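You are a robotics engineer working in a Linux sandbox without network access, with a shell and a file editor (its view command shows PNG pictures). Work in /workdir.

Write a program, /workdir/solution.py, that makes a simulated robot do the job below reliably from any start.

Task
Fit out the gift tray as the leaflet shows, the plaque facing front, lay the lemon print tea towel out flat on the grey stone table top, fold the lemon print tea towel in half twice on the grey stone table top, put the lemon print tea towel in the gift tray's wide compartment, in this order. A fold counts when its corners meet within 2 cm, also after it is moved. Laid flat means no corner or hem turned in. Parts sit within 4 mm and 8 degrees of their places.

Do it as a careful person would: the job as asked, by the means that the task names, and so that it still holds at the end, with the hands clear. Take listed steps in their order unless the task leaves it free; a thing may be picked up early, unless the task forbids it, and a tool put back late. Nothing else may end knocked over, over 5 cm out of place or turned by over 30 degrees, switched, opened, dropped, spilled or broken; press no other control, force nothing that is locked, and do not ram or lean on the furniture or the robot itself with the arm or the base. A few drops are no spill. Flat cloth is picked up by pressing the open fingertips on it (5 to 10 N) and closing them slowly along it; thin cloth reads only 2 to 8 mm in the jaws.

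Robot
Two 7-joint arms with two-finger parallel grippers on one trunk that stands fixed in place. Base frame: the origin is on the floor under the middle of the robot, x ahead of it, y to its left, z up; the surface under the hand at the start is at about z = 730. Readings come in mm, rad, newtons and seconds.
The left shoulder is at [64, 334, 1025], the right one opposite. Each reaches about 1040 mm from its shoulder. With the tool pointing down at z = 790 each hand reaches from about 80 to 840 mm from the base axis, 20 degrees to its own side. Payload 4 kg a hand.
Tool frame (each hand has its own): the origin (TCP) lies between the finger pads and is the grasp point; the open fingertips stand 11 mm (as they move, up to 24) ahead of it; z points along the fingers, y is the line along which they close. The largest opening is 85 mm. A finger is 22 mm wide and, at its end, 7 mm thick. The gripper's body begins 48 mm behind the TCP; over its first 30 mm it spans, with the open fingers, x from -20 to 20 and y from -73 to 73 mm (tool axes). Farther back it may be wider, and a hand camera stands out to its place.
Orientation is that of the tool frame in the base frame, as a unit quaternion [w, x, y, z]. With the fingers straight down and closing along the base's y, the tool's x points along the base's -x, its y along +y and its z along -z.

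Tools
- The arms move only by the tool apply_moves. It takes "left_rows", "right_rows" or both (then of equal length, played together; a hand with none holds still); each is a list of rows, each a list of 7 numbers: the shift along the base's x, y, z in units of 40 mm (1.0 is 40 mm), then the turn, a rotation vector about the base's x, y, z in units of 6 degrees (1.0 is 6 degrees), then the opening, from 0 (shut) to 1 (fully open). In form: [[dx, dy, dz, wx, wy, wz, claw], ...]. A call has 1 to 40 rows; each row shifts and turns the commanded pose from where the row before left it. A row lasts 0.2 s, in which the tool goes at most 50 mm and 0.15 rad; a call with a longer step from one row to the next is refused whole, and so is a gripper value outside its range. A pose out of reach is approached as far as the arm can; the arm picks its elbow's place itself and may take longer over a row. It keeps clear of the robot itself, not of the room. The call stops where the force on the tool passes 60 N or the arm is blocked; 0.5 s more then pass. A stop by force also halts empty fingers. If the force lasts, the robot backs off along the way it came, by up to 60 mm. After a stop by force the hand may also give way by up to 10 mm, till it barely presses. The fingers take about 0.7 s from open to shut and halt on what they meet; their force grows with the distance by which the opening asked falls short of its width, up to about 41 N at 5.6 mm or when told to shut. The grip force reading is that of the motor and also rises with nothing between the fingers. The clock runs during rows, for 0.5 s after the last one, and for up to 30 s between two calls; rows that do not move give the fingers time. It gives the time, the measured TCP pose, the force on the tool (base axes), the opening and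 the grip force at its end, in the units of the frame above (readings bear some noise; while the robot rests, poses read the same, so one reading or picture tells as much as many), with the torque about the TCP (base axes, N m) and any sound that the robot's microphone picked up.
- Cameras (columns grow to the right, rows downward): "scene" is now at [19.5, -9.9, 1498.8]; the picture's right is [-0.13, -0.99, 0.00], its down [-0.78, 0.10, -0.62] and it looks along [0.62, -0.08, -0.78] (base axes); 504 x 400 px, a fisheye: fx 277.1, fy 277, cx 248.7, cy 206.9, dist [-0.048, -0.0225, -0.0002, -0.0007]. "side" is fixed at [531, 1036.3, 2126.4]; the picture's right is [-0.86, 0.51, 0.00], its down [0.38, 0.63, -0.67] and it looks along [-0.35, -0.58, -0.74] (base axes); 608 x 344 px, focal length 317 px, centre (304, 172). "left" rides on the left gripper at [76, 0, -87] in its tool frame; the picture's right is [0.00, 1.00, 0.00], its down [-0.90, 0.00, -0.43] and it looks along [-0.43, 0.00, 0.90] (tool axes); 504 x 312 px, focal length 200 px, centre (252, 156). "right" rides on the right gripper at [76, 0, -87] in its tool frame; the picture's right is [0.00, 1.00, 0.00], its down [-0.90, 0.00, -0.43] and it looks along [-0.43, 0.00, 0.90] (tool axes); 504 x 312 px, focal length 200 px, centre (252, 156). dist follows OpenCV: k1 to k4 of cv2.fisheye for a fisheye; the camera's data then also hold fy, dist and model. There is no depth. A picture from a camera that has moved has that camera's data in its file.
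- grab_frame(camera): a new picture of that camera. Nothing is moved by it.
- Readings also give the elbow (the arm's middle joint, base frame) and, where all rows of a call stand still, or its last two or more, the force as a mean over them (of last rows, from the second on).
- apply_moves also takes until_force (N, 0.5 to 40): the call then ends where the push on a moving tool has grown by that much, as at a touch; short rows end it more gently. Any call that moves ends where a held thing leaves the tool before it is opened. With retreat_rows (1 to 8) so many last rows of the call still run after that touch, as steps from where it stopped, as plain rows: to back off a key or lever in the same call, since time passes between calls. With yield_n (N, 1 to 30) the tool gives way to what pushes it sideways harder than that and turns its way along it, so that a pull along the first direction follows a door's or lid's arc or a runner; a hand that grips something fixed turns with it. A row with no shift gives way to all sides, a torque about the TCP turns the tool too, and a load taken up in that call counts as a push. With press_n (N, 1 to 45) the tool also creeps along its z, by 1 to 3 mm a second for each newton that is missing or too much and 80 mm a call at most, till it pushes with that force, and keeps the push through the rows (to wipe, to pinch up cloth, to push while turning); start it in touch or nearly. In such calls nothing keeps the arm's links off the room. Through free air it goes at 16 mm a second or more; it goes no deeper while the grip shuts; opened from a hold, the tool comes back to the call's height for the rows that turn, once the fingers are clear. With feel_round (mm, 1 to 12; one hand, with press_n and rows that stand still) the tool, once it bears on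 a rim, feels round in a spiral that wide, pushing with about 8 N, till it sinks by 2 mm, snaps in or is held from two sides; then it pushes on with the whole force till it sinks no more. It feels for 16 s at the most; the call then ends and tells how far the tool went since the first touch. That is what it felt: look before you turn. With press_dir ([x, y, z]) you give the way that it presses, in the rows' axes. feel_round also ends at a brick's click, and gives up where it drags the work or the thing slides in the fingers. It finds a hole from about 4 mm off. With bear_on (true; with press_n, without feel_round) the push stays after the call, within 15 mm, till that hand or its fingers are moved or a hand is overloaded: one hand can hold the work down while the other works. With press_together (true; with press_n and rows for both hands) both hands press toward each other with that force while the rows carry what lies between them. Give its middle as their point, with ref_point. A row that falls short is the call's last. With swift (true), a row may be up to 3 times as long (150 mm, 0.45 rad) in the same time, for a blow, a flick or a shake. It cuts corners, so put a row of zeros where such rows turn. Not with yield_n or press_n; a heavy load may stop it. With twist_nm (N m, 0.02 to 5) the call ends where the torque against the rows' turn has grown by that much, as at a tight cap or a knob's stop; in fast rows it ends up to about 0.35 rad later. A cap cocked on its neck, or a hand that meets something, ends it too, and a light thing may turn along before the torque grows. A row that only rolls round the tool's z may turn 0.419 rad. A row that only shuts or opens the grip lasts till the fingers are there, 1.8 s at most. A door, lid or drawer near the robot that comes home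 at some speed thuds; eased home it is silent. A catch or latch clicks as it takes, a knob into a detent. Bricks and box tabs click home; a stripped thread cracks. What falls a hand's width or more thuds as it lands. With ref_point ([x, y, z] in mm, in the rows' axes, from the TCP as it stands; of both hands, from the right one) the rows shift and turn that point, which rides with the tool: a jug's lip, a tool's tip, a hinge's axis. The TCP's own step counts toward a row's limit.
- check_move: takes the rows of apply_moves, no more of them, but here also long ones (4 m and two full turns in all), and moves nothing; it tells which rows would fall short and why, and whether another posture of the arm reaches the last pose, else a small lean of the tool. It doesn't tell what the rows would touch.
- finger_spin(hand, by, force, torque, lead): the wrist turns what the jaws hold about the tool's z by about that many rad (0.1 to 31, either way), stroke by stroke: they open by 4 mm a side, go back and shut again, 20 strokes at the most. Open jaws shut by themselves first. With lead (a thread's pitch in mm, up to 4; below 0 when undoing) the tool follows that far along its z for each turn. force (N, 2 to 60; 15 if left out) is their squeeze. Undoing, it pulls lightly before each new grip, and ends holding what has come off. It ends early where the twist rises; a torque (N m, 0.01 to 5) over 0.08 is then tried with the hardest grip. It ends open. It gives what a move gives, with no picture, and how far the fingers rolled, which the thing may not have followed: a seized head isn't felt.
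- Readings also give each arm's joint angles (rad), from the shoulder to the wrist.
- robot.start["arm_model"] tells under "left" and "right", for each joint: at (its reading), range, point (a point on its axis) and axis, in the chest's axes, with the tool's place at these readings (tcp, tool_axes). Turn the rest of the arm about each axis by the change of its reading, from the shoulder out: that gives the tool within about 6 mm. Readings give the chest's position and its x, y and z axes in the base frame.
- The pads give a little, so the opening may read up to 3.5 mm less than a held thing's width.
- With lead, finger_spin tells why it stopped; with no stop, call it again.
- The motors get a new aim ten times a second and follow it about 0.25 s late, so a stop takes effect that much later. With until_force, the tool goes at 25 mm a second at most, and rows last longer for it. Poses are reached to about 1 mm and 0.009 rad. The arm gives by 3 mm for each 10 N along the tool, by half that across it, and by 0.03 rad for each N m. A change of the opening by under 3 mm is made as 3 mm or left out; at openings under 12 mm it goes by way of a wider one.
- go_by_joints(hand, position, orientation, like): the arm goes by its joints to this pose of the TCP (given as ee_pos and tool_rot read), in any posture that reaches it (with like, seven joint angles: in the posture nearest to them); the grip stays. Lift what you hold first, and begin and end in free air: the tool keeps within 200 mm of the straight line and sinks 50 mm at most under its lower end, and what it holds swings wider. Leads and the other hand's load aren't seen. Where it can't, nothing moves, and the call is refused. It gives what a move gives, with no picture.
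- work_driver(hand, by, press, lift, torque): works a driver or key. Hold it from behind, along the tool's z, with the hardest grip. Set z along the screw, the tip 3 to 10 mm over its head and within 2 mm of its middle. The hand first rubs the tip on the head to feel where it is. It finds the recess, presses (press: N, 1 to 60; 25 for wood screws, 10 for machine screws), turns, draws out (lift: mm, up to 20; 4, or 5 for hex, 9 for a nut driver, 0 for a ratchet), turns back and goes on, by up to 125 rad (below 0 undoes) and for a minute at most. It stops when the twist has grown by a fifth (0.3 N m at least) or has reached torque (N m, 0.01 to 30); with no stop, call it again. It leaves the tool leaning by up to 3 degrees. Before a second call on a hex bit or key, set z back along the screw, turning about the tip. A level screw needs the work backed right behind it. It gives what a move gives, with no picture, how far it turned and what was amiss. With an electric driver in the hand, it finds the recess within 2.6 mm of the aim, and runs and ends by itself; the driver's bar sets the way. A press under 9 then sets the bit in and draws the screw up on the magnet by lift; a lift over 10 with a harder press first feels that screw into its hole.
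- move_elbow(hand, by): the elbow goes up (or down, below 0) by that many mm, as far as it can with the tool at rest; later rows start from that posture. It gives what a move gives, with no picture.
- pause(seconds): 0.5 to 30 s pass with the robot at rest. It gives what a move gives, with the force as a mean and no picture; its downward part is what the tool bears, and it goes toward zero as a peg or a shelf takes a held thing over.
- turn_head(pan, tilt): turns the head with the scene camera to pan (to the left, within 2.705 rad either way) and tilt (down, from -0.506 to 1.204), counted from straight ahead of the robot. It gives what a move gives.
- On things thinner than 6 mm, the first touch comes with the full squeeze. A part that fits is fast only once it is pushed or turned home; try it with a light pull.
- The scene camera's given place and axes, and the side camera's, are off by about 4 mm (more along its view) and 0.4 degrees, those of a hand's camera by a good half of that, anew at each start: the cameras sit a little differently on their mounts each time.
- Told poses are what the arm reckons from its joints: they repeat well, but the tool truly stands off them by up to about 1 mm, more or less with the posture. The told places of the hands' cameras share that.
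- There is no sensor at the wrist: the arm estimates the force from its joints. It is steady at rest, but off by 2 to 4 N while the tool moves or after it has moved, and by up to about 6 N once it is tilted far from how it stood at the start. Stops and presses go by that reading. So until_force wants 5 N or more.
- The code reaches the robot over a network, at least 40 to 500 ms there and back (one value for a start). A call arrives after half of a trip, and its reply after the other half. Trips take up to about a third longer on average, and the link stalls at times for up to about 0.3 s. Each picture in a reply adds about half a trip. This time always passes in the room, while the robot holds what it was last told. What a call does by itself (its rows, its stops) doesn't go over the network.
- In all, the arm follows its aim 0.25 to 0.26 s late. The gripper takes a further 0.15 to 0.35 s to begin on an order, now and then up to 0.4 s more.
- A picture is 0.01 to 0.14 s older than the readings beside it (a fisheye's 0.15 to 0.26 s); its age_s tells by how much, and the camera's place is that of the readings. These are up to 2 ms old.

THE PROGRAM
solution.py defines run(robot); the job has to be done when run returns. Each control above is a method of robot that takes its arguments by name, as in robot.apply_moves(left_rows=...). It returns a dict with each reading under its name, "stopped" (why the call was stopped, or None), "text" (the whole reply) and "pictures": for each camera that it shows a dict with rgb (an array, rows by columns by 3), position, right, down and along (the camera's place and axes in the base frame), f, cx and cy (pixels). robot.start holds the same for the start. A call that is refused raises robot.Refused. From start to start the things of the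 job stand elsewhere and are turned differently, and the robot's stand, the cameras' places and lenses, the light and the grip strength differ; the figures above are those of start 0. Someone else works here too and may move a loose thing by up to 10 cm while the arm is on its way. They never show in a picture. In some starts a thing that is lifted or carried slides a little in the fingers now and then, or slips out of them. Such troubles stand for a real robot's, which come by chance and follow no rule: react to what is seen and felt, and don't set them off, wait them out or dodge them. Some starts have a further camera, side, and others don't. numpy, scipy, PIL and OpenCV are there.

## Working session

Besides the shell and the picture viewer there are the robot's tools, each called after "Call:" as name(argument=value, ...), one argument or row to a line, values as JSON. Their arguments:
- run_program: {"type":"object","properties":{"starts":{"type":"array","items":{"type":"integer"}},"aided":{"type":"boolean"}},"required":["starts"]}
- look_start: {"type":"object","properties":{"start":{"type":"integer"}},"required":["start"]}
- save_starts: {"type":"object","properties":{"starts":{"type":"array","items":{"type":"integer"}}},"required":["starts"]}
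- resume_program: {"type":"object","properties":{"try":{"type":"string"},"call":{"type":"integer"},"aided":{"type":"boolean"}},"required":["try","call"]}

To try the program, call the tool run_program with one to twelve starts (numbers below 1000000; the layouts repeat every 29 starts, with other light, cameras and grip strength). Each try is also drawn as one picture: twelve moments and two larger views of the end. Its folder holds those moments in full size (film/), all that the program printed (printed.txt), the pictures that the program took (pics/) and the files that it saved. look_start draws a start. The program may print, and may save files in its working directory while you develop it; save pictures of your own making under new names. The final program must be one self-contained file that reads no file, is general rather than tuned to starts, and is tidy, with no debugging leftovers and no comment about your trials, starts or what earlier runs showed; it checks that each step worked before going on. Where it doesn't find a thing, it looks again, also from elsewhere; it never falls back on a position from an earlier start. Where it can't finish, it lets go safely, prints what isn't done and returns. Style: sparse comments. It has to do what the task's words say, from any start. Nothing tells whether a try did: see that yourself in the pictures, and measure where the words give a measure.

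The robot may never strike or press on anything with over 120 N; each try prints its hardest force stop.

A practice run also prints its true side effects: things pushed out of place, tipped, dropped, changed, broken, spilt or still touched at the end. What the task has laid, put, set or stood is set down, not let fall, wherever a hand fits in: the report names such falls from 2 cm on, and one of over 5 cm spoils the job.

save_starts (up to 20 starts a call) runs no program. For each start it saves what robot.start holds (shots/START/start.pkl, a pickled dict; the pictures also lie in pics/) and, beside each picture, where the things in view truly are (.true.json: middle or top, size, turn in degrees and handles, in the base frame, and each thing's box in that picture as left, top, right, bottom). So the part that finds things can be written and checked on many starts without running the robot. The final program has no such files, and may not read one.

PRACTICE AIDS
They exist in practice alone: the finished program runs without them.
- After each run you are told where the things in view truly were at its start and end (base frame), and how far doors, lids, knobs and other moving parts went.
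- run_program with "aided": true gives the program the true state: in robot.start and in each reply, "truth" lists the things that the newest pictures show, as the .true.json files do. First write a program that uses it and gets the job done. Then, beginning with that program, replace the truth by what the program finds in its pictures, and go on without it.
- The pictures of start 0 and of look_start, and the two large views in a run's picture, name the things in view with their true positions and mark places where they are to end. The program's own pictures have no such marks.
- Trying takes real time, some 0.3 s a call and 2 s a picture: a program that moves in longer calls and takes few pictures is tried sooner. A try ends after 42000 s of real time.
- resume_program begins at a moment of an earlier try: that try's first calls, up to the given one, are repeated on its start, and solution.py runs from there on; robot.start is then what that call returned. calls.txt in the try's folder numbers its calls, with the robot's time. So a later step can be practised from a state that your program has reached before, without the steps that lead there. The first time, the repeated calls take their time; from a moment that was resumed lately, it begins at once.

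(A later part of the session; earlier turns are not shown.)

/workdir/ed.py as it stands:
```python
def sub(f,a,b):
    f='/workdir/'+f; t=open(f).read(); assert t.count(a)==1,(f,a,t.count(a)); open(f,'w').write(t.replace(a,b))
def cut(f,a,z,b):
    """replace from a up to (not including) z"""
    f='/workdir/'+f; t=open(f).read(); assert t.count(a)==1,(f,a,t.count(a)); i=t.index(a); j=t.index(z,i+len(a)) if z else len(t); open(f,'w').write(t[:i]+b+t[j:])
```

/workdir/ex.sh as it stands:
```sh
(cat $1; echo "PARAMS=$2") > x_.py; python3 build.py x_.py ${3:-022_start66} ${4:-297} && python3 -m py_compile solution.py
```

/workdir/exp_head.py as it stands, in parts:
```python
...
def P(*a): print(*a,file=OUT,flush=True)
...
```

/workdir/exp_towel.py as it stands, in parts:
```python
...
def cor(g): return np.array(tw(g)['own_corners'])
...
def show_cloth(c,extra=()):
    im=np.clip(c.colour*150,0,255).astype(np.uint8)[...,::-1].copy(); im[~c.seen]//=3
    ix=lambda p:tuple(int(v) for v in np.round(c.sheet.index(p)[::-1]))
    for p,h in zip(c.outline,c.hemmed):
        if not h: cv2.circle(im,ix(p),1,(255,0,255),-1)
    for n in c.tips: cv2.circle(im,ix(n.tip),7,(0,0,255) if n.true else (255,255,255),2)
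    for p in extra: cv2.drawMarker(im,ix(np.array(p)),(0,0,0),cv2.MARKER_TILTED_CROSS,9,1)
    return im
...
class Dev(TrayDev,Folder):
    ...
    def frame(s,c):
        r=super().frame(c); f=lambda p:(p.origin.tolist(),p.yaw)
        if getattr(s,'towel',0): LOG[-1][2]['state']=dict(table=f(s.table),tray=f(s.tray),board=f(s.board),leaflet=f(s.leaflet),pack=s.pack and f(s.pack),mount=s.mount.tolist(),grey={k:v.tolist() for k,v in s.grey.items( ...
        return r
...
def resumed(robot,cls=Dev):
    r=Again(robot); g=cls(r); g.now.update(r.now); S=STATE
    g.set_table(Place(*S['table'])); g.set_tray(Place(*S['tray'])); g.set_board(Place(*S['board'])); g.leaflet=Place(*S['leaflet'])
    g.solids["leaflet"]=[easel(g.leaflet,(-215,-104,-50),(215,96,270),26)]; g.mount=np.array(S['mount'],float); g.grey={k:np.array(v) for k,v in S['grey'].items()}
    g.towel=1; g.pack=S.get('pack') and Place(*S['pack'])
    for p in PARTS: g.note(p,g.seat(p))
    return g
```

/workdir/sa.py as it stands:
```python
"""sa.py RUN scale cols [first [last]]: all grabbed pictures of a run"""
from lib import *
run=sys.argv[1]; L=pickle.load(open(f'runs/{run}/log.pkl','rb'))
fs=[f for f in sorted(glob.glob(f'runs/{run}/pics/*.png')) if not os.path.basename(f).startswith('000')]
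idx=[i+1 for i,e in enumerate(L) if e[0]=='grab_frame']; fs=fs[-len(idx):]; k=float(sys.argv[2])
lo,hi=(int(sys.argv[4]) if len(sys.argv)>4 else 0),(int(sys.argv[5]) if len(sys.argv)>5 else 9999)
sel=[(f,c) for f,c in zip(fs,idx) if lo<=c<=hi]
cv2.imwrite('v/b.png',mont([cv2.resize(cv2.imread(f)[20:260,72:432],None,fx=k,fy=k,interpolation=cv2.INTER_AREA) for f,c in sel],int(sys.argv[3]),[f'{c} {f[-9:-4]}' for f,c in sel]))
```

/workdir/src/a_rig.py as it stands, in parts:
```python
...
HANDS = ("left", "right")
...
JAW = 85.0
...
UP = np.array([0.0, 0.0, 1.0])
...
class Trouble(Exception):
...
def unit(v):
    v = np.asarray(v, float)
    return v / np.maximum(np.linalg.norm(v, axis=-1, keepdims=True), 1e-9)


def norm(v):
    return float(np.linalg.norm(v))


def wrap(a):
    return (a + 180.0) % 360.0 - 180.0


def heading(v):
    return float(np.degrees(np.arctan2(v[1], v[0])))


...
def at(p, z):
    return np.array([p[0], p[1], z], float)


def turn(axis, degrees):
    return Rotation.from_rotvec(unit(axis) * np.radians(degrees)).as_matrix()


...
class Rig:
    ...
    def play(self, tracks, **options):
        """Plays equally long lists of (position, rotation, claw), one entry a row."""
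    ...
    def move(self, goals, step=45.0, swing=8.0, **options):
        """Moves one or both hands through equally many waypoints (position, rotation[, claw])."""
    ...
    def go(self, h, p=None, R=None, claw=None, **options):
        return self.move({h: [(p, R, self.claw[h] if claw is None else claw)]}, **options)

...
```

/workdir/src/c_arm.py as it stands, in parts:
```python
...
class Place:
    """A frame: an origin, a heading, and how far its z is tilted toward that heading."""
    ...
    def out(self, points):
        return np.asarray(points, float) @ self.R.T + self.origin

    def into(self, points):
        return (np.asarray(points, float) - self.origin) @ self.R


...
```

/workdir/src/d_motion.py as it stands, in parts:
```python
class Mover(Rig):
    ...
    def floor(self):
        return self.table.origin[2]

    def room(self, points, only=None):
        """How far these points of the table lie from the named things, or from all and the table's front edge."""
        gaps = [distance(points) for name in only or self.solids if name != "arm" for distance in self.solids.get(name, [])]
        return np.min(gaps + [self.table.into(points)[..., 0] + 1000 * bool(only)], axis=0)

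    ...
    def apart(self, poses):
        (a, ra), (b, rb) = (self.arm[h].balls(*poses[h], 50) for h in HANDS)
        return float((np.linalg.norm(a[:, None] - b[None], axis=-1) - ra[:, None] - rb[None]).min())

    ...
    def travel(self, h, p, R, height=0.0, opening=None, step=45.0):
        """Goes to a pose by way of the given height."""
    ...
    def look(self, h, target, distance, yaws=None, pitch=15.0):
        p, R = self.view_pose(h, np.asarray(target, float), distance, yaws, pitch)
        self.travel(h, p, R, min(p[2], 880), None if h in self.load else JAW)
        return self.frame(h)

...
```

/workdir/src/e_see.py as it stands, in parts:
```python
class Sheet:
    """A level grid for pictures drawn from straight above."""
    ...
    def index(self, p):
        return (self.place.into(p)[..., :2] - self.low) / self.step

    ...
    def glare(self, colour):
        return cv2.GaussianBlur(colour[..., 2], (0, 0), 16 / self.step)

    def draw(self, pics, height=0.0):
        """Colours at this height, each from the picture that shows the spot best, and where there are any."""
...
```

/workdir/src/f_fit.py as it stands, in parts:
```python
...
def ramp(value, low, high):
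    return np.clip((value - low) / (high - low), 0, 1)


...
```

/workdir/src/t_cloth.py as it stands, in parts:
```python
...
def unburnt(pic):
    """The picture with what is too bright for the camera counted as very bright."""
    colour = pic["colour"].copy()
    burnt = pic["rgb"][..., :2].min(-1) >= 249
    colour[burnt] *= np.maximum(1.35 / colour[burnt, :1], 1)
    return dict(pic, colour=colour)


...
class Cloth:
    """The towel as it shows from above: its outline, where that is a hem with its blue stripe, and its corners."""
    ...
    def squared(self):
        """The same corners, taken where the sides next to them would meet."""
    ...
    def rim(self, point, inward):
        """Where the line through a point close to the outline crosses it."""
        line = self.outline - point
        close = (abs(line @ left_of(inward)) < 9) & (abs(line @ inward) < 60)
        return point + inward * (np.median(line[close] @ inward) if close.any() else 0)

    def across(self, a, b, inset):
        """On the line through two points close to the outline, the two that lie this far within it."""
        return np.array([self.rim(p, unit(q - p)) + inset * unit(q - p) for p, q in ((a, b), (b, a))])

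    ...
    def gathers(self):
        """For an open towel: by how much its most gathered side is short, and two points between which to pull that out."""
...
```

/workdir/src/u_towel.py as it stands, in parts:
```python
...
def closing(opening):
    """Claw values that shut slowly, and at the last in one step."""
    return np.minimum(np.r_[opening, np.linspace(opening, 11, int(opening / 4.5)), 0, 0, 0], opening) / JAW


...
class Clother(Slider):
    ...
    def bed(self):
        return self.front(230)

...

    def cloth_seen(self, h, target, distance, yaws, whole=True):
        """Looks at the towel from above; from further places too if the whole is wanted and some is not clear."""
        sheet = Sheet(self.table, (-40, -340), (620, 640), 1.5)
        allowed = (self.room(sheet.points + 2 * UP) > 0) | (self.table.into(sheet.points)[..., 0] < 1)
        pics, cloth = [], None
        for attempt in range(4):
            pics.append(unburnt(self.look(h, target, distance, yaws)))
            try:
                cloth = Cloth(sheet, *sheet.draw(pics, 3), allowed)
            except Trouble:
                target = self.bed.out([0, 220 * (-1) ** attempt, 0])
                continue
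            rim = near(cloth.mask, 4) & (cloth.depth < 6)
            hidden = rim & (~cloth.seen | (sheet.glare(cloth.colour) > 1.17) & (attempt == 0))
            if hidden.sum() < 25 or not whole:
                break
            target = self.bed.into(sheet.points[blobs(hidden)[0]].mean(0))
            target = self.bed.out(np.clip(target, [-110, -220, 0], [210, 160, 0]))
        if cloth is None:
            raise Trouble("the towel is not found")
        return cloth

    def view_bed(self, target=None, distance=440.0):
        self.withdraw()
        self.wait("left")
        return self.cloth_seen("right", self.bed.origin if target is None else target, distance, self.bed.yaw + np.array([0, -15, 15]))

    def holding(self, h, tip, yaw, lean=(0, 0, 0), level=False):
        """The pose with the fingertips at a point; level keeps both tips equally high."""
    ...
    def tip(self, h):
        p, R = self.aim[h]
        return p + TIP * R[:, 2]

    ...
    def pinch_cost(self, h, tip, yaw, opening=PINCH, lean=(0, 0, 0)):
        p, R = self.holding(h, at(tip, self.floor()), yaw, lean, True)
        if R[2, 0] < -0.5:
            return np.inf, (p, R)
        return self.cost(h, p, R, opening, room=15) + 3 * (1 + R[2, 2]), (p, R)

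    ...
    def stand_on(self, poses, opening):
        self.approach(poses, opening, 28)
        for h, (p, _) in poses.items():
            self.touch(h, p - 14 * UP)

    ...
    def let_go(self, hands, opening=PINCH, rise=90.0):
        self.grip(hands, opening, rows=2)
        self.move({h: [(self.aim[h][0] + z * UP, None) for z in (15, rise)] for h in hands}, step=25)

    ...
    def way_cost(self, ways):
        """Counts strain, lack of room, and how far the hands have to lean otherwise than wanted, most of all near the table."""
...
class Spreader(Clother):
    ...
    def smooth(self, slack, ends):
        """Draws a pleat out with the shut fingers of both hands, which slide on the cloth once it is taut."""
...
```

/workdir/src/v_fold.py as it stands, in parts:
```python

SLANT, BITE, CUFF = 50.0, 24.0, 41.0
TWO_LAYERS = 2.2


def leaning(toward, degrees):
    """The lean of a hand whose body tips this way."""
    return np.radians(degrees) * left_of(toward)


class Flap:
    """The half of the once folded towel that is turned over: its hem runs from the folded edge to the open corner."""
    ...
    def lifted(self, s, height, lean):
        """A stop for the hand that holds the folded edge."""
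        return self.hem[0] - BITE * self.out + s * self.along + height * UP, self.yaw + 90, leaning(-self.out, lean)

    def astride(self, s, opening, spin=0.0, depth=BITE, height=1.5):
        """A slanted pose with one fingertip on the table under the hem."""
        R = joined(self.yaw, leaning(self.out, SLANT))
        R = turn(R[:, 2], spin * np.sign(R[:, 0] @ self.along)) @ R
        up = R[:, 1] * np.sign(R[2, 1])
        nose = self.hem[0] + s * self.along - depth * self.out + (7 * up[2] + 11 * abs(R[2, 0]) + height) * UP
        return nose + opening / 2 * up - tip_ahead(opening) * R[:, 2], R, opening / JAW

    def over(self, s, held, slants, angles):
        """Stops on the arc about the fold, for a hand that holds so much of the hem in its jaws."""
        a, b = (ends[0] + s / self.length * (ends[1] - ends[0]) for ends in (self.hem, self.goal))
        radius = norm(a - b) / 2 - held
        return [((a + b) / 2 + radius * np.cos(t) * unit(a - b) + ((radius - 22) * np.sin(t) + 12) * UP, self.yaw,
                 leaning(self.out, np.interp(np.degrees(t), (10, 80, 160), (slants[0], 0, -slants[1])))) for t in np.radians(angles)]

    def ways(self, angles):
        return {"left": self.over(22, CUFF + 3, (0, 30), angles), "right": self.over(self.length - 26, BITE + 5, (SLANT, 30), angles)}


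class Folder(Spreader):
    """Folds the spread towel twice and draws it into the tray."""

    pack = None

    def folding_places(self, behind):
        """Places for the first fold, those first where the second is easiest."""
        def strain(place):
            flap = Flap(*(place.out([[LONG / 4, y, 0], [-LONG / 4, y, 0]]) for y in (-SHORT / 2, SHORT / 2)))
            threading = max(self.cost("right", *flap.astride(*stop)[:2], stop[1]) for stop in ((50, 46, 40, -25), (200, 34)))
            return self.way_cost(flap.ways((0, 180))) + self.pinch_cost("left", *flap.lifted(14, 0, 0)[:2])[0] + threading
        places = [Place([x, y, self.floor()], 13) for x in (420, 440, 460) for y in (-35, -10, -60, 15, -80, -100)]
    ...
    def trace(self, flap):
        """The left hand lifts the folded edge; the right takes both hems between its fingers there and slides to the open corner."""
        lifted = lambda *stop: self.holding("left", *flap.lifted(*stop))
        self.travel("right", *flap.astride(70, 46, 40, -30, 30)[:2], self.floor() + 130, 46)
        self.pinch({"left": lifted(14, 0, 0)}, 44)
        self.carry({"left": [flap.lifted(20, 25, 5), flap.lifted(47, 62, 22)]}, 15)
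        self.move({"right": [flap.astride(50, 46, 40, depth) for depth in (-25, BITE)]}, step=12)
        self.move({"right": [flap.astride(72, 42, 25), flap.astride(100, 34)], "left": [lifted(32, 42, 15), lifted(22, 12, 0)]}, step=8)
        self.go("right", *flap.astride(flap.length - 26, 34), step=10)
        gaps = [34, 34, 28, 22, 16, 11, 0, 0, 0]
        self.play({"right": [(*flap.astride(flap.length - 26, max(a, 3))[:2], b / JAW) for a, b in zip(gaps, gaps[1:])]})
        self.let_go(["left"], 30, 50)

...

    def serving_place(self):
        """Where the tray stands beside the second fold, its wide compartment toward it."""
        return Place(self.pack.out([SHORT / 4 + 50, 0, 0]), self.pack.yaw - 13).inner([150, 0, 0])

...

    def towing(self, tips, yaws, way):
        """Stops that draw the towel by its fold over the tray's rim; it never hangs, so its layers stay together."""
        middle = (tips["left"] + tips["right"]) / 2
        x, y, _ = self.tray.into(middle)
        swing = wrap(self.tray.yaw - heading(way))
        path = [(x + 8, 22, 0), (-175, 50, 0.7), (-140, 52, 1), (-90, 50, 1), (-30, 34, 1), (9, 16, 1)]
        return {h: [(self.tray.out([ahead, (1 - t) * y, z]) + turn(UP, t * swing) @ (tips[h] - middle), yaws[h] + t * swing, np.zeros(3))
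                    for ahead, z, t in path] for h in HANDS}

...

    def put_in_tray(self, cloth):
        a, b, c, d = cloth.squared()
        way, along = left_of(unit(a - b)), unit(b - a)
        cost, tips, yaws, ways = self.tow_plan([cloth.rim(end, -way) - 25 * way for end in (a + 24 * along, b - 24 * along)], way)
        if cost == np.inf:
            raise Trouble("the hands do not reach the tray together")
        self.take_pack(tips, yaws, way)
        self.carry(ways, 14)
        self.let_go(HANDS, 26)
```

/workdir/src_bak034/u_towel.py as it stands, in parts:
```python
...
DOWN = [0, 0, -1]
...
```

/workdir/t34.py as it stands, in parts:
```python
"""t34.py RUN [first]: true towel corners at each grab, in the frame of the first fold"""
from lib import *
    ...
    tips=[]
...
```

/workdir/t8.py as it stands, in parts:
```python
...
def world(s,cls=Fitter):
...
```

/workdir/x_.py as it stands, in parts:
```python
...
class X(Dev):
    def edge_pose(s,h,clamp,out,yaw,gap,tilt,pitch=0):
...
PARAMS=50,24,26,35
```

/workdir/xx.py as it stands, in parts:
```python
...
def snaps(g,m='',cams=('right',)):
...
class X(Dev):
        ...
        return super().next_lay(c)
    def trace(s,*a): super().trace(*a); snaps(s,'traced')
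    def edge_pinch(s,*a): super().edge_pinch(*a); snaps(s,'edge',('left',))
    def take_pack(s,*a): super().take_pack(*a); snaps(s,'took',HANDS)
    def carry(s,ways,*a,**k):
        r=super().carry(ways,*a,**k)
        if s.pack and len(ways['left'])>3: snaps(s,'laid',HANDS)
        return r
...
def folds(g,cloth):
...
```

```bash
cd /workdir && python3 - <<'E'
from ed import *
f='src/u_towel.py'
cut(f,'''    def cloth_seen(''','''            except Trouble:
                target = self.bed''','''    def cloth_in(self, pics):
        sheet = Sheet(self.table, (-40, -340), (620, 640), 1.5)
        allowed = (self.room(sheet.points + 2 * UP) > 0) | (self.table.into(sheet.points)[..., 0] < 1)
        return Cloth(sheet, *sheet.draw([unburnt(pic) for pic in pics], 3), allowed)

    def cloth_seen(self, h, target, distance, yaws, whole=True):
        """Looks at the towel from above; from further places too if the whole is wanted and some is not clear."""
        pics, cloth = [], None
        for attempt in range(4):
            pics.append(self.look(h, target, distance, yaws))
            try:
                cloth = self.cloth_in(pics)
''')
sub(f,'(sheet.glare(cloth.colour)','(cloth.sheet.glare(cloth.colour)')
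sub(f,'self.bed.into(sheet.points[','self.bed.into(cloth.sheet.points[')
f='src/v_fold.py'
sub(f,'SLANT, BITE, CUFF = 50.0, 24.0, 41.0','SLANT, BITE, CUFF, CREEP = 50.0, 24.0, 41.0, 7.0')
sub(f,'''        return self.hem[0] - BITE * self.out + s * self.along + height * UP, self.yaw + 90, leaning(-self.out, lean)''','''        return self.hem[0] - (BITE + height / 4) * self.out + s * self.along + height * UP, self.yaw + 90, leaning(-self.out, lean)''')
cut(f,'    def over(','\n\nclass Folder','''    def across(self, tip):
        """The points of the hem and of the opposite side that lie abreast of a fingertip."""
        share = (tip - self.hem[0]) @ self.along / self.length
        return [ends[0] + share * (ends[1] - ends[0]) for ends in (self.hem, self.goal)]

    def over(self, h, tip, angles, short=0.0):
        """Stops on the arc that takes a point of the flap to its mirror image, or this much short of it."""
        a, b = self.across(tip)
        radius, slant = (tip - (a + b) / 2) @ unit(a - b), SLANT * (h == "right")
        return [((a + b) / 2 + (radius * np.cos(t) + short * ramp(t, 1.5, 2.6)) * unit(a - b) + ((radius - 22) * np.sin(t) + 12) * UP,
                 self.yaw, leaning(self.out, np.interp(t, (0.2, 1.4, 2.8), (slant, 0, -30)))) for t in np.radians(angles)]
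''')
sub(f,'''            return self.way_cost(flap.ways((0, 180))) + self.pinch_cost("left", *flap.lifted(14, 0, 0)[:2])[0] + threading''','''            turning = self.way_cost({h: flap.over(h, flap.lifted(s, 0, 0)[0], (0, 180)) for h, s in zip(HANDS, (22, 200))})
            return turning + threading + self.pinch_cost("left", *flap.lifted(14, 0, 0)[:2])[0]''')
sub(f,'((50, 46, 40, -25), (200, 34))','((62, 46, 40, -25), (200, 34))')
cut(f,'    def trace(','    def serving_place','''    def edge_pinch(self, h, edge, out, yaw, cuff):
        """One finger holds the cloth down while the other pushes its edge in, so that all layers rise between them."""
        pose = lambda gap: self.holding(h, edge + (gap / 2 - cuff) * out, yaw, leaning(out, 3.1), True)
        self.stand_on({h: pose(cuff + 7)}, cuff + 7)
        (p, R), claws = self.aim[h], closing(cuff + 7)
        self.play({h: [(at(pose(max(a * JAW, 6))[0], p[2]), R, b) for a, b in zip(np.r_[claws[0], claws], claws)]}, press_n=8, press_dir=DOWN)

    def open_toward(self, way):
        """Opens both hands so that only the fingers on this side move."""
        self.play({h: [(p + t * R[:, 1] * np.sign(R[:, 1] @ way), R, 26 / JAW) for t in (0.1, 7, 10)] for h, (p, R) in self.aim.items()})

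    def trace(self, flap):
        """The left hand lifts the folded edge; the right takes both hems between its fingers there and slides to the open corner."""
        lifted = lambda *stop: self.holding("left", *flap.lifted(*stop))
        self.travel("right", *flap.astride(80, 46, 40, -30, 30)[:2], self.floor() + 130, 46)
        self.edge_pinch("left", flap.lifted(0, 0, 0)[0], -flap.along, flap.yaw + 90, 32)
        self.carry({"left": [flap.lifted(34, 25, 5), flap.lifted(58, 60, 22)]}, 15)
        self.move({"right": [flap.astride(62, 46, 40, depth) for depth in (-25, BITE + 9)]}, step=12)
        self.move({"right": [flap.astride(84, 42, 25, BITE + 7), flap.astride(112, 34, 0, BITE + 2)],
                   "left": [lifted(44, 42, 15), lifted(34, 12, 0)]}, step=8)
        self.go("right", *flap.astride(flap.length - 26, 34), step=10)
        gaps = [34, 34, 28, 22, 16, 11, 0, 0, 0]
        self.play({"right": [(*flap.astride(flap.length - 26, max(a, 3))[:2], b / JAW) for a, b in zip(gaps, gaps[1:])]})
        self.let_go(["left"], 30, 50)

    def turn_over(self, flap):
        """Halfway over, the hands see how far the lower half has slid."""
        tips = {h: self.tip(h) for h in HANDS}
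        self.carry({h: flap.over(h, tips[h], (10, 25, 45, 65, 90, 105)) for h in HANDS}, 20)
        cloth, goals = self.cloth_in([self.frame(h) for h in HANDS]), {h: flap.across(tips[h])[1] for h in HANDS}
        slid = {h: np.clip((cloth.rim(goal, flap.out) - goal) @ flap.out, -25, 25) for h, goal in goals.items()}
        self.carry({h: flap.over(h, tips[h], (130, 150, 165, 180), slid[h] + CREEP) for h in HANDS}, 20)
        self.open_toward(flap.out)
        self.move({h: [(p - x * flap.out + z * UP, R) for x, z in ((35, 15), (50, 60))] for h, (p, R) in self.aim.items()}, step=15)

    def second_fold(self, cloth):
        a, b, c, d = cloth.squared()
        width = norm(a - d)
        self.trace(Flap(np.array([b, a]), np.array([c, d])))
        a, b, c, d = self.cloth_seen("left", (a + b + 2 * (c + d)) / 6, 330, self.pack.yaw + np.array([0, 20]), False).squared()
        flap = Flap(np.array([b, d + width * unit(a - d)]), np.array([c, d]))
        self.edge_pinch("left", b + 22 * flap.along, flap.out, flap.yaw, CUFF)
        self.turn_over(flap)
        self.pack = Place((c + d) / 2 + width / 4 * flap.out, heading(flap.out))

''')
sub(f,'(-30, 34, 1), (9, 16, 1)]','(-25, 34, 1), (20, 16, 1)]')
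sub(f,'''        self.carry(ways, 14)
        self.let_go(HANDS, 26)''','''        self.carry(ways, 14)
        self.open_toward(-self.tray.R[:, 0])
        self.let_go(HANDS, 26)''')
sub('xx.py',"    def trace(s,*a)","""    def cloth_in(s,pics):
        c=super().cloth_in(pics)
        if s.width('left')<10>s.width('right'): cv2.imwrite('mid.png',show_cloth(c,cor(s))[:400][::-1,::-1]); s.mid=c
        return c
    def turn_over(s,f):
        tips={h:s.tip(h) for h in HANDS}; super().turn_over(f)
        P('   held',[round((f.across(t)[0]-t)@f.out) for t in tips.values()],'s',[round((t-f.hem[0])@f.along) for t in tips.values()],round(f.length),'slid',[round((s.mid.rim(f.across(t)[1],f.out)-f.across(t)[1])@f.out) for t in tips.values()])
    def trace(s,*a)""")
sub('xx.py',"if s.pack and len(ways['left'])>3: snaps(s,'laid',HANDS)","if s.pack and len(ways['left'])!=6 or s.pack and abs(s.pack.yaw)>45: snaps(s,'carried',HANDS[2-len(ways):])")
E
sed -n '/def cloth_in/,/def view_bed/p' src/u_towel.py | tail -18
cat xx.py > x12.py; cat >> x12.py <<'E'
@guarded
def run(robot):
    g=resumed(robot,X); g.pack=None; c=g.view_bed()
    if PARAMS: g.smooth(*c.gathers()); c=g.view_bed()
    folds(g,c)
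E
./ex.sh x12.py 1 022_start66 276
```

```text
        for attempt in range(4):
            pics.append(self.look(h, target, distance, yaws))
            try:
                cloth = self.cloth_in(pics)
            except Trouble:
                target = self.bed.out([0, 220 * (-1) ** attempt, 0])
                continue
            rim = near(cloth.mask, 4) & (cloth.depth < 6)
            hidden = rim & (~cloth.seen | (cloth.sheet.glare(cloth.colour) > 1.17) & (attempt == 0))
            if hidden.sum() < 25 or not whole:
                break
            target = self.bed.into(cloth.sheet.points[blobs(hidden)[0]].mean(0))
            target = self.bed.out(np.clip(target, [-110, -220, 0], [210, 160, 0]))
        if cloth is None:
            raise Trouble("the towel is not found")
        return cloth

    def view_bed(self, target=None, distance=440.0):bash: ./ex.sh: Permission denied
```

Call:
resume_program(
  try="022_start66",
  call=276,
  aided=true,
)

```text
start 66: the program ran to its end; ended at 770 s after 92 calls; force stops 0; side effects: gt towel is still touched; picture: runs/044_start66/film.png
truly, at the start (base frame, mm): wooden gift tray middle [508.0, -489.0, 748.0], turned -85.0 degrees; tray divider middle [437.0, 225.0, 761.0], turned -87.0 degrees; blue gift cup middle [381.0, 287.0, 764.0], turned -87.0 degrees; yellow gift cup middle [433.0, 340.0, 764.0], turned -87.0 degrees; green gift cup middle [362.0, 355.0, 764.0], turned -169.0 degrees; citrus candle middle [491.0, 320.0, 764.0], turned -92.0 degrees; gift plaque middle [554.0, 319.0, 768.0], turned -87.0 degrees; lemon print tea towel middle [445.0, -79.0, 749.0], its own corners [[531.0, -48.0, 731.0], [384.0, 27.0, 731.0], [411.0, -221.0, 731.0], [568.0, -87.0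, 736.0]], 30% lying open; grey stone table top top [663.0, -63.0, 730.0], turned 92.0 degrees; gift tray's wide compartment top [504.0, -444.0, 736.0], turned -85.0 degrees; cup board middle [433.0, 285.0, 740.0], turned -87.0 degrees
truly, at the end (base frame, mm): wooden gift tray middle [459.0, -190.0, 748.0], turned -90.0 degrees; tray divider middle [459.0, -245.0, 759.0], turned -90.0 degrees; blue gift cup middle [361.0, -291.0, 764.0], turned 126.0 degrees; yellow gift cup middle [418.0, -291.0, 764.0], turned -177.0 degrees; green gift cup middle [476.0, -291.0, 764.0], turned 10.0 degrees; citrus candle middle [533.0, -291.0, 765.0], turned 130.0 degrees; gift plaque middle [574.0, -292.0, 768.0], turned -90.0 degrees; lemon print tea towel middle [421.0, 95.0, 738.0], its own corners [[304.0, 139.0, 733.0], [292.0, 131.0, 735.0], [313.0, 142.0, 731.0], [309.0, 142.0, 733.0]], 25% lying open; grey stone table top top [663.0, -63.0, 730.0], turned 92.0 degrees; gift tray's wide compartment top [459.0, -144.0, 736.0], turned -90.0 degrees; post board middle [598.0, 275.0, 464.0], turned -88.0 degrees; cup board middle [888.0, 299.0, 740.0], turned -88.0 degrees
```

```bash
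cd /workdir && chmod +x *.sh; sed -n '/FOLD1/,$p' runs/044_start66/out.txt | sed 's/\[\[.*\]\] [01]\..*//; s/, /,/g' | cut -c1-170; python3 t34.py 044_start66 70; python3 sa.py 044_start66 0.8 5 40 130; ./ex.sh x12.py 1 022_start66 276
```

```text
FOLD1 [229. 323.] [224,320,227,318] [3,4,313,314,314,316] [[-125.0,-157.0,2.0],[-122.0,-159.0,1.0],[-123.0,156.0,1.0],[-126.0,157.0,4.0]] 11.0
   pinch left 12.8/38
   traced c=48 [4,19,301,301,307,308] 29.6/0 2.8/42
   edge c=54 [4,19,300,300,306,307] 3.6/12 2.8/41
   laid c=57 [4,18,42,44,45,48] 3.6/11 2.4/42
S4r a=0.27 n=1 c=66 t=718 r=558 
FOLD2 [242. 171.] [229,161,244,155] [4,6,10,13,19,23] [[-87.0,-101.0,2.0],[-86.0,-113.0,3.0],[-87.0,-90.0,1.0],[-87.0,-94.0,3.0]] 29.0
   slid tray seen [1.2,-0.3,-0.1] 311 -5 F 6 
S5r a=0.27 n=1 c=83 t=756 r=615 
   took c=90 [4,6,9,13,19,22] 2.4/42 0.0/34
  ! 91 ['stopped in row 4 (right hand): the held thing left the tool; the commanded pose is now the measured one']
,**options)
           ~~~~~~~~~^^^^^^^^^^^^^^^^^^^
  File "solution.py",line 128,in play
    raise Slipped("a thing slips out of the fingers")
<run_path>.Slipped: a thing slips out of the fingers

33 [[-125,-157,2],[-122,-159,1],[-123,156,1],[-126,157,4]] [[-126,157],[-125,-157],[94,-156],[97,158]]  
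48 [[-111,-161,31],[-128,-155,25],[-115,145,1],[-118,145,4]] [[-118,145],[-128,-155],[89,-167],[105,141]] [73, -135, 56] [-103, -137, 10]
54 [[-111,-161,32],[-128,-155,25],[-112,144,1],[-113,144,4]] [[-113,144],[-128,-155],[89,-123],[110,137]] [74, -124, 3] [-103, -137, 10]
56 [[-111,147,41],[-128,143,36],[-104,166,1],[-107,166,4]] [[-107,166],[-132,25],[91,-8],[112,129]] [75, 117, 7] [-102, 130, 13]
57 [[-111,147,41],[-128,143,36],[-104,166,1],[-107,166,4]] [[-107,166],[-132,25],[91,-8],[112,129]] [-452, 89, -707] [-452, 89, -707]
66 [[-115,166,2],[-127,165,3],[-104,166,1],[-108,167,3]] [[-127,165],[-129,22],[95,0],[114,136]]  
68 [[-115,166,2],[-127,165,3],[-104,166,1],[-108,167,3]] [[-127,165],[-129,22],[95,0],[114,136]]  
```

View /workdir/v/b.png

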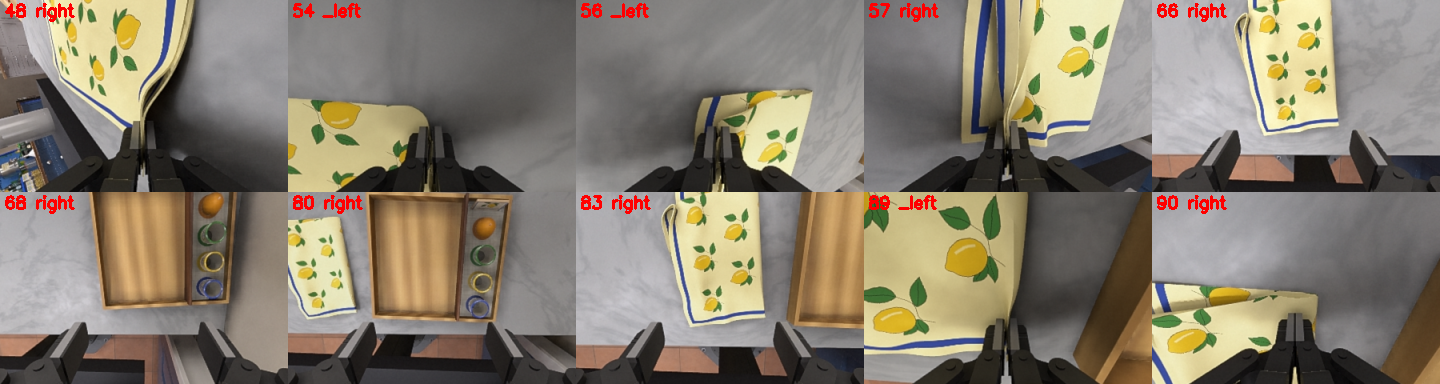

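```bash
cd /workdir && python3 - <<'E'
from ed import *
f='src/v_fold.py'
sub(f,'TWO_LAYERS = 2.2\n','''TWO_LAYERS = 2.2
ARC = ((0.9, 0.18), (0.55, 0.56), (0.15, 0.83), (-0.2, 0.8), (-0.55, 0.58), (-0.8, 0.3), (-0.94, 0.12), (-1, 0))
''')
cut(f,'    def over(','\n\nclass Folder','''    def over(self, h, tip, arc, short=0.0):
        """Stops on the arc that takes a point of the flap to its mirror image, or this much short of it."""
        a, b = self.across(tip)
        radius, leans = (tip - (a + b) / 2) @ unit(a - b), (-30, 0, SLANT) if h == "right" else (-45, 0, 0)
        return [((a + b) / 2 + (radius * x + short) * unit(a - b) + (radius * z + 13) * UP, self.yaw,
                 leaning(self.out, np.interp(x, (-0.8, 0.2, 0.95), leans))) for x, z in arc]
''')
sub(f,'flap.lifted(s, 0, 0)[0], (0, 180))','flap.lifted(s, 0, 0)[0], ARC[::7])')
cut(f,'    def edge_pinch(','    def open_toward','''    def edge_pose(self, h, edge, out, yaw, cuff, gap):
        return self.holding(h, edge + (gap / 2 - cuff) * out, yaw, leaning(out, 3.1), True)

    def edge_pinch(self, edges, out, yaw, cuff):
        """One finger holds the cloth down while the other pushes its edge in, so that all layers rise between them."""
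        pose = lambda h, gap: self.edge_pose(h, edges[h], out, yaw, cuff, max(gap, 6))
        self.stand_on({h: pose(h, cuff + 7) for h in edges}, cuff + 7)
        claws = closing(cuff + 7)
        self.play({h: [(at(pose(h, a * JAW)[0], self.aim[h][0][2]), self.aim[h][1], b) for a, b in zip(np.r_[claws[0], claws], claws)]
                   for h in edges}, press_n=8, press_dir=DOWN)

''')
sub(f,'self.edge_pinch("left", flap.lifted(0, 0, 0)[0],','self.edge_pinch({"left": flap.lifted(0, 0, 0)[0]},')
sub(f,'self.edge_pinch("left", b + 22 * flap.along,','self.edge_pinch({"left": b + 22 * flap.along},')
cut(f,'    def turn_over(','    def second_fold','''    def turn_over(self, flap):
        """Just before they come down, the hands see how far the lower half has slid."""
        tips = {h: self.tip(h) for h in HANDS}
        self.carry({h: flap.over(h, tips[h], ARC[:-2]) for h in HANDS}, 20)
        cloth, goals = self.cloth_in([self.frame(h) for h in HANDS]), {h: flap.across(tips[h])[1] for h in HANDS}
        slid = {h: np.clip((cloth.rim(goal, flap.out) - goal) @ flap.out, -30, 20) for h, goal in goals.items()}
        self.carry({h: flap.over(h, tips[h], ARC[-2:], slid[h] + CREEP) for h in HANDS}, 15)
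        self.open_toward(flap.out)
        self.move({h: [(p - x * flap.out + z * UP, R) for x, z in ((40, 0), (55, 50))] for h, (p, R) in self.aim.items()}, step=15)

''')
cut(f,'    def take_pack(','    def towing','')
cut(f,'    def towing(','\n    def put_in_tray','''    def towing(self, tips, way):
        """Stops that draw the towel by its fold over the tray's rim; it never hangs, so its layers stay together."""
        middle = (tips["left"] + tips["right"]) / 2
        x, y, _ = self.tray.into(middle)
        swing = wrap(self.tray.yaw - heading(way))
        path = [(x + 8, 22, 0), (-175, 50, 0.7), (-140, 52, 1), (-90, 50, 1), (-30, 34, 1), (16, 16, 1)]
        return {h: [(self.tray.out([ahead, (1 - t) * y, z]) + turn(UP, t * swing) @ (tips[h] - middle), heading(way) + 90 + t * swing, np.zeros(3))
                    for ahead, z, t in path] for h in HANDS}
''')
s=open(f).read(); i=s.index('        cost, tips, yaws, ways = self.tow_plan'); j=s.index('        self.carry(ways, 14)')
s=s[:i]+'''        edges = {"right": cloth.rim(b - 26 * along, -way), "left": cloth.rim(a + 26 * along, -way)}
        ways = self.towing({h: edge - 28 * way for h, edge in edges.items()}, way)
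        if self.way_cost(ways) + sum(self.pinch_cost(h, edge - 14 * way, heading(along), 41)[0] for h, edge in edges.items()) == np.inf:
            raise Trouble("the hands do not reach the tray together")
        self.edge_pinch(edges, way, heading(along), 32)
'''+s[j:]
s=s.replace('SHORT / 4 + 50','SHORT / 4 + 65')
open(f,'w').write(s)
sub('xx.py',"    def take_pack(s,*a): super().take_pack(*a); snaps(s,'took',HANDS)\n","    def open_toward(s,*a): super().open_toward(*a); snaps(s,'opened',('left',))\n")
sub('xx.py',"snaps(s,'edge',('left',))","snaps(s,'edge',tuple(a[0]))")
E
tail -32 src/v_fold.py | head -12; ./ex.sh x12.py 1 022_start66 276 && echo built
```

```text
        width = norm(a - d)
        self.trace(Flap(np.array([b, a]), np.array([c, d])))
        a, b, c, d = self.cloth_seen("left", (a + b + 2 * (c + d)) / 6, 330, self.pack.yaw + np.array([0, 20]), False).squared()
        flap = Flap(np.array([b, d + width * unit(a - d)]), np.array([c, d]))
        self.edge_pinch({"left": b + 22 * flap.along}, flap.out, flap.yaw, CUFF)
        self.turn_over(flap)
        self.pack = Place((c + d) / 2 + width / 4 * flap.out, heading(flap.out))

    def serving_place(self):
        """Where the tray stands beside the second fold, its wide compartment toward it."""
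        return Place(self.pack.out([SHORT / 4 + 65, 0, 0]), self.pack.yaw - 13).inner([150, 0, 0])

built
```

Call:
resume_program(
  try="022_start66",
  call=276,
  aided=true,
)

```text
start 66: the program ran to its end; ended at 762 s after 94 calls; force stops 0; side effects: none; picture: runs/045_start66/film.png
truly, at the start (base frame, mm): wooden gift tray middle [508.0, -489.0, 748.0], turned -85.0 degrees; tray divider middle [437.0, 225.0, 761.0], turned -87.0 degrees; blue gift cup middle [381.0, 287.0, 764.0], turned -87.0 degrees; yellow gift cup middle [433.0, 340.0, 764.0], turned -87.0 degrees; green gift cup middle [362.0, 355.0, 764.0], turned -169.0 degrees; citrus candle middle [491.0, 320.0, 764.0], turned -92.0 degrees; gift plaque middle [554.0, 319.0, 768.0], turned -87.0 degrees; lemon print tea towel middle [445.0, -79.0, 749.0], its own corners [[531.0, -48.0, 731.0], [384.0, 27.0, 731.0], [411.0, -221.0, 731.0], [568.0, -87.0, 736.0]], 30% lying open; grey stone table top top [663.0, -63.0, 730.0], turned 92.0 degrees; gift tray's wide compartment top [504.0, -444.0, 736.0], turned -85.0 degrees; cup board middle [433.0, 285.0, 740.0], turned -87.0 degrees
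truly, at the end (base frame, mm): wooden gift tray middle [453.0, -275.0, 748.0], turned -92.0 degrees; tray divider middle [452.0, -330.0, 759.0], turned -92.0 degrees; blue gift cup middle [352.0, -372.0, 764.0], turned 125.0 degrees; yellow gift cup middle [410.0, -374.0, 764.0], turned -179.0 degrees; green gift cup middle [468.0, -377.0, 764.0], turned 14.0 degrees; citrus candle middle [525.0, -379.0, 765.0], turned 130.0 degrees; gift plaque middle [565.0, -381.0, 768.0], turned -92.0 degrees; lemon print tea towel middle [453.0, 27.0, 735.0], its own corners [[309.0, 60.0, 733.0], [504.0, -102.0, 731.0], [324.0, 70.0, 731.0], [321.0, 72.0, 734.0]], 31% lying open; grey stone table top top [663.0, -63.0, 730.0], turned 92.0 degrees; gift tray's wide compartment top [455.0, -229.0, 736.0], turned -92.0 degrees
```

```bash
cd /workdir && cat > rf.sh <<'E'
r=$(ls runs | tail -1); sed -n '/FOLD1/,$p' runs/$r/out.txt | grep -v '^S[0-9]' | sed 's/, /,/g; s/\.0\([],]\)/\1/g' | cut -c1-170; python3 t34.py $r ${1:-70} | cut -c1-150; python3 sa.py $r 0.8 5 ${2:-25} 999; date
E
chmod +x rf.sh; ./rf.sh
```

```text
FOLD1 [231. 322.] [228,320,228,318] [5,5,313,314,316,317] [[-125,-157,2],[-121,-158,1],[-120,156,1],[-123,159,4]] 14.0
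   edge c=41 [5,5,312,314,314,316] 2.4/42 46.4/0
   carried c=43 [4,4,313,315,315,317] 2.4/42 46.4/0
   traced c=50 [5,18,304,307,311,314] 30.4/0 1.6/42
   edge c=58 [5,22,305,307,314,316] 3.2/42 1.6/41
   carried c=64 [5,35,38,248,250,254] 3.2/41 1.6/42
   held [37,17] s [20,187] 194 slid [6,33]
FOLD2 [242. 230.] [231,154,244,194] [5,17,18,249,253,254] [[-65,-112,3],[130,50,1],[-72,-95,1],[-74,-98,4]] 30.0
   slid tray seen [1.5,-0,-0] 227 -7 F 5 
30)
    ~~~~~~~~~~~~~^^^^^^^
  File "solution.py",line 2195,in put_in_tray
    raise Trouble("the hands do not reach the tray together")
<run_path>.Trouble: the hands do not reach the tray together

35 [[-125,-157,2],[-121,-158,1],[-120,156,1],[-123,159,4]] [[-123,159],[-125,-157],[94,-156],[99,156]]  
41 [[-122,-162,2],[-117,-164,1],[-118,150,1],[-122,152,4]] [[-122,152],[-122,-162],[71,-159],[102,151]] [71, -139, 4] [3, -179, 53]
43 [[-122,-162,2],[-119,-163,1],[-118,151,1],[-121,153,4]] [[-121,153],[-122,-162],[41,-149],[103,151]] [37, -121, 52] [3, -179, 53]
50 [[-140,-146,14],[-130,-154,1],[-116,157,1],[-119,160,4]] [[-119,160],[-140,-146],[77,-161],[103,150]] [61, -133, 55] [-103, -136, 9]
54 [[-140,-146,14],[-130,-154,1],[-116,157,1],[-119,160,4]] [[-119,160],[-140,-146],[77,-161],[103,150]]  [-103, -136, 9]
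58 [[-140,-145,15],[-127,-155,1],[-113,159,1],[-117,160,4]] [[-117,160],[-140,-145],[80,-124],[106,145]] [63, -124, 4] [-103, -136, 10]
60 [[-142,125,68],[-22,-80,1],[-113,159,1],[-117,160,4]] [[-117,160],[-124,-20],[94,4],[105,145]] [65, 96, 43] [-103, 118, 58]
61 [[-142,125,68],[-22,-80,1],[-113,159,1],[-117,160,4]] [[-117,160],[-124,-20],[94,4],[105,145]] [-435, 162, -707] [-435, 162, -707]
63 [[-141,135,19],[-16,-78,1],[-113,152,1],[-116,155,4]] [[-141,135],[-122,-22],[95,-2],[106,140]] [66, 106, 8] [-103, 120, 16]
64 [[-141,135,19],[-16,-78,1],[-113,152,1],[-116,155,4]] [[-141,135],[-122,-22],[95,-2],[106,139]] [-435, 162, -707] [-435, 162, -707]
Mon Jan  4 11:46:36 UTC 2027
```

View /workdir/v/b.png

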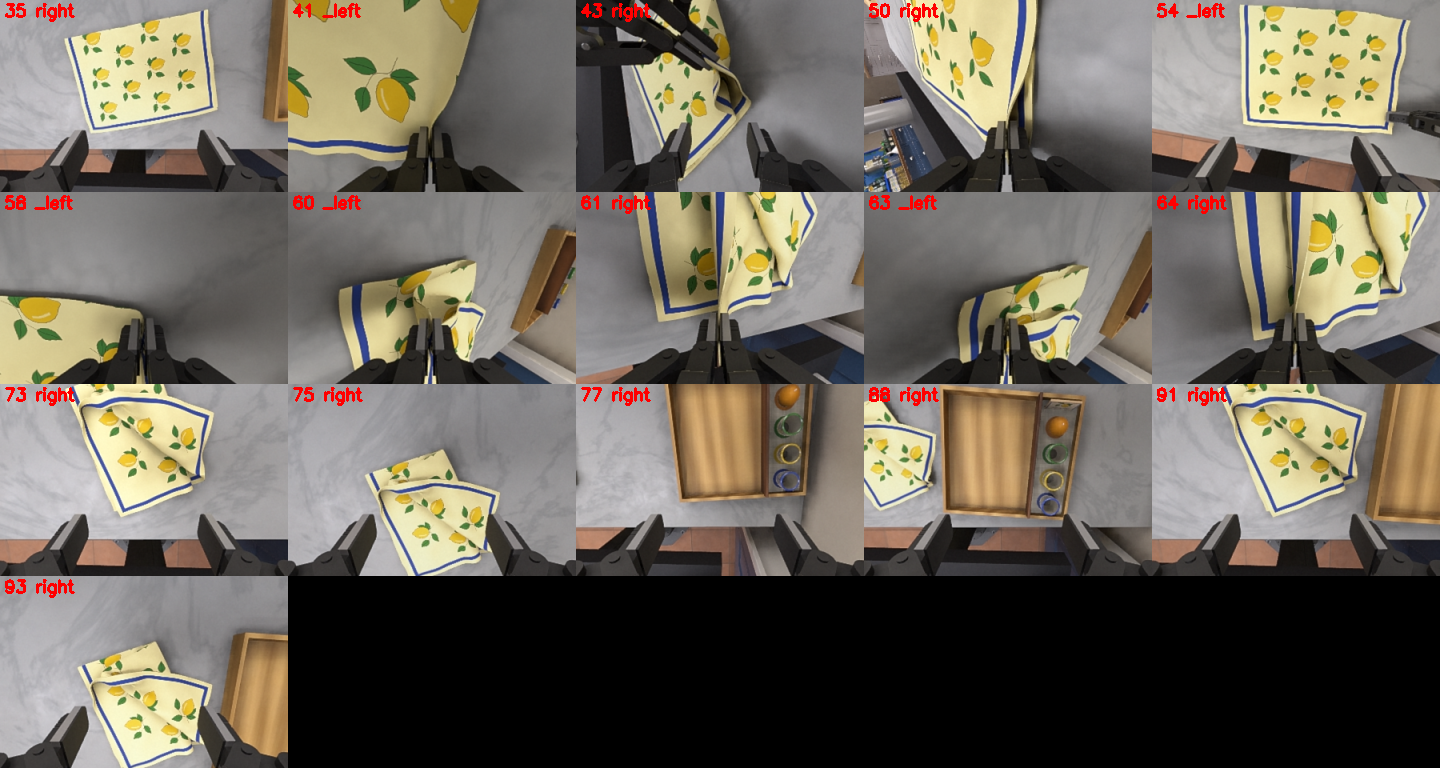

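```bash
cd /workdir && python3 - <<'E'
import cv2,numpy as np
a=cv2.imread('runs/045_start66/cloth_04.png'); b=cv2.imread('runs/045_start66/mid.png')
cv2.imwrite('v/b.png',np.hstack([a[130:370,50:360],b[130:370,230:540]]))
E
```

```text
(no output)
```

View /workdir/v/b.png

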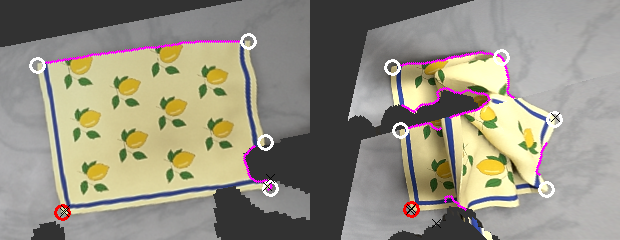

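```bash
cd /workdir && python3 - <<'E'
from ed import *
f='src/v_fold.py'
cut(f,'''        self.travel("right", *flap.astride(80''','''        self.go("right", *flap.astride(flap.length''','''        self.travel("right", *flap.astride(70, 46, 40, -30, 30)[:2], self.floor() + 130, 46)
        self.edge_pinch({"left": flap.lifted(0, 0, 0)[0]}, -flap.along, flap.yaw + 90, 36)
        self.carry({"left": [flap.lifted(34, 25, 5), flap.lifted(43, 60, 22)]}, 15)
        self.move({"right": [flap.astride(44, 46, 40, depth) for depth in (-25, BITE + 9)]}, step=12)
        self.move({"right": [flap.astride(70, 42, 25, BITE + 7), flap.astride(104, 34, 0, BITE + 2)],
                   "left": [lifted(34, 42, 15), lifted(30, 12, 0)]}, step=8)
''')
sub(f,'((62, 46, 40, -25), (200, 34))','((44, 46, 40, -25), (200, 34))')
sub(f,'''        flap = Flap(np.array([b, d + width * unit(a - d)]), np.array([c, d]))''','''        a = cloth.rim(d + (width - 65) * unit(b - c), unit(c - d))
        flap = Flap(np.array([b, d + width * unit(a - d)]), np.array([c, d]))''')
sub(f,'''        a, b, c, d = self.cloth_seen("left", (a + b + 2 * (c + d)) / 6, 330, self.pack.yaw + np.array([0, 20]), False).squared()''','''        cloth = self.cloth_seen("left", (a + b + 2 * (c + d)) / 6, 330, self.pack.yaw + np.array([0, 20]), False)
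        _, b, c, d = cloth.squared()''')
sub(f,'''        cloth, goals = self.cloth_in([self.frame(h) for h in HANDS]), {h: flap.across(tips[h])[1] for h in HANDS}
        slid = {h: np.clip((cloth.rim(goal, flap.out) - goal) @ flap.out, -30, 20) for h, goal in goals.items()}''','''        cloth, marks = self.cloth_in([self.frame(h) for h in HANDS]), flap.goal + np.outer((22, -35), flap.along)
        slid = {h: np.clip((cloth.rim(mark, flap.out) - mark) @ flap.out, -30, 20) for h, mark in zip(HANDS, marks)}''')
sub('xx.py',"[round((s.mid.rim(f.across(t)[1],f.out)-f.across(t)[1])@f.out) for t in tips.values()]","[round((s.mid.rim(m,f.out)-m)@f.out) for m in f.goal+np.outer((22,-35),f.along)]")
E
cat > t36.py <<'E'
from t8 import *
g=world(8,Folder); P=Place([460,15,730],13); F=Flap(*(P.out([[97,y,0],[-125,y,0]]) for y in (-158,158)))
for l,r in (((34,0,0),(70,46,40,-30,30)),((43,60,22),(70,46,40,-30,30)),((43,60,22),(44,46,40,-25)),((43,60,22),(44,46,40,33)),((34,42,15),(70,42,25,31)),((30,12,0),(104,34,0,26))):
    print(round(g.apart({'left':g.holding('left',*F.lifted(*l)),'right':F.astride(*r)[:2]})),end=' ')
E
python3 t36.py; ./ex.sh x12.py 1 022_start66 276 && echo built
```

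```text
7 40 31 -7 -4 -15 built
```

Call:
resume_program(
  try="022_start66",
  call=276,
  aided=true,
)

```text
start 66: the program ran to its end; ended at 756 s after 90 calls; force stops 0; side effects: none; picture: runs/046_start66/film.png
truly, at the start (base frame, mm): wooden gift tray middle [508.0, -489.0, 748.0], turned -85.0 degrees; tray divider middle [437.0, 225.0, 761.0], turned -87.0 degrees; blue gift cup middle [381.0, 287.0, 764.0], turned -87.0 degrees; yellow gift cup middle [433.0, 340.0, 764.0], turned -87.0 degrees; green gift cup middle [362.0, 355.0, 764.0], turned -169.0 degrees; citrus candle middle [491.0, 320.0, 764.0], turned -92.0 degrees; gift plaque middle [554.0, 319.0, 768.0], turned -87.0 degrees; lemon print tea towel middle [445.0, -79.0, 749.0], its own corners [[531.0, -48.0, 731.0], [384.0, 27.0, 731.0], [411.0, -221.0, 731.0], [568.0, -87.0, 736.0]], 30% lying open; grey stone table top top [663.0, -63.0, 730.0], turned 92.0 degrees; gift tray's wide compartment top [504.0, -444.0, 736.0], turned -85.0 degrees; cup board middle [433.0, 285.0, 740.0], turned -87.0 degrees
truly, at the end (base frame, mm): wooden gift tray middle [488.0, -283.0, 748.0], turned -88.0 degrees; tray divider middle [490.0, -338.0, 759.0], turned -88.0 degrees; blue gift cup middle [394.0, -387.0, 764.0], turned 128.0 degrees; yellow gift cup middle [452.0, -385.0, 764.0], turned -173.0 degrees; green gift cup middle [509.0, -383.0, 764.0], turned 12.0 degrees; citrus candle middle [567.0, -382.0, 765.0], turned 134.0 degrees; lemon print tea towel middle [440.0, 33.0, 734.0], its own corners [[315.0, 68.0, 733.0], [319.0, 62.0, 741.0], [311.0, 51.0, 731.0], [309.0, 52.0, 734.0]], 27% lying open; grey stone table top top [663.0, -63.0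, 730.0], turned 92.0 degrees; gift tray's wide compartment top [487.0, -237.0, 736.0], turned -88.0 degrees
```

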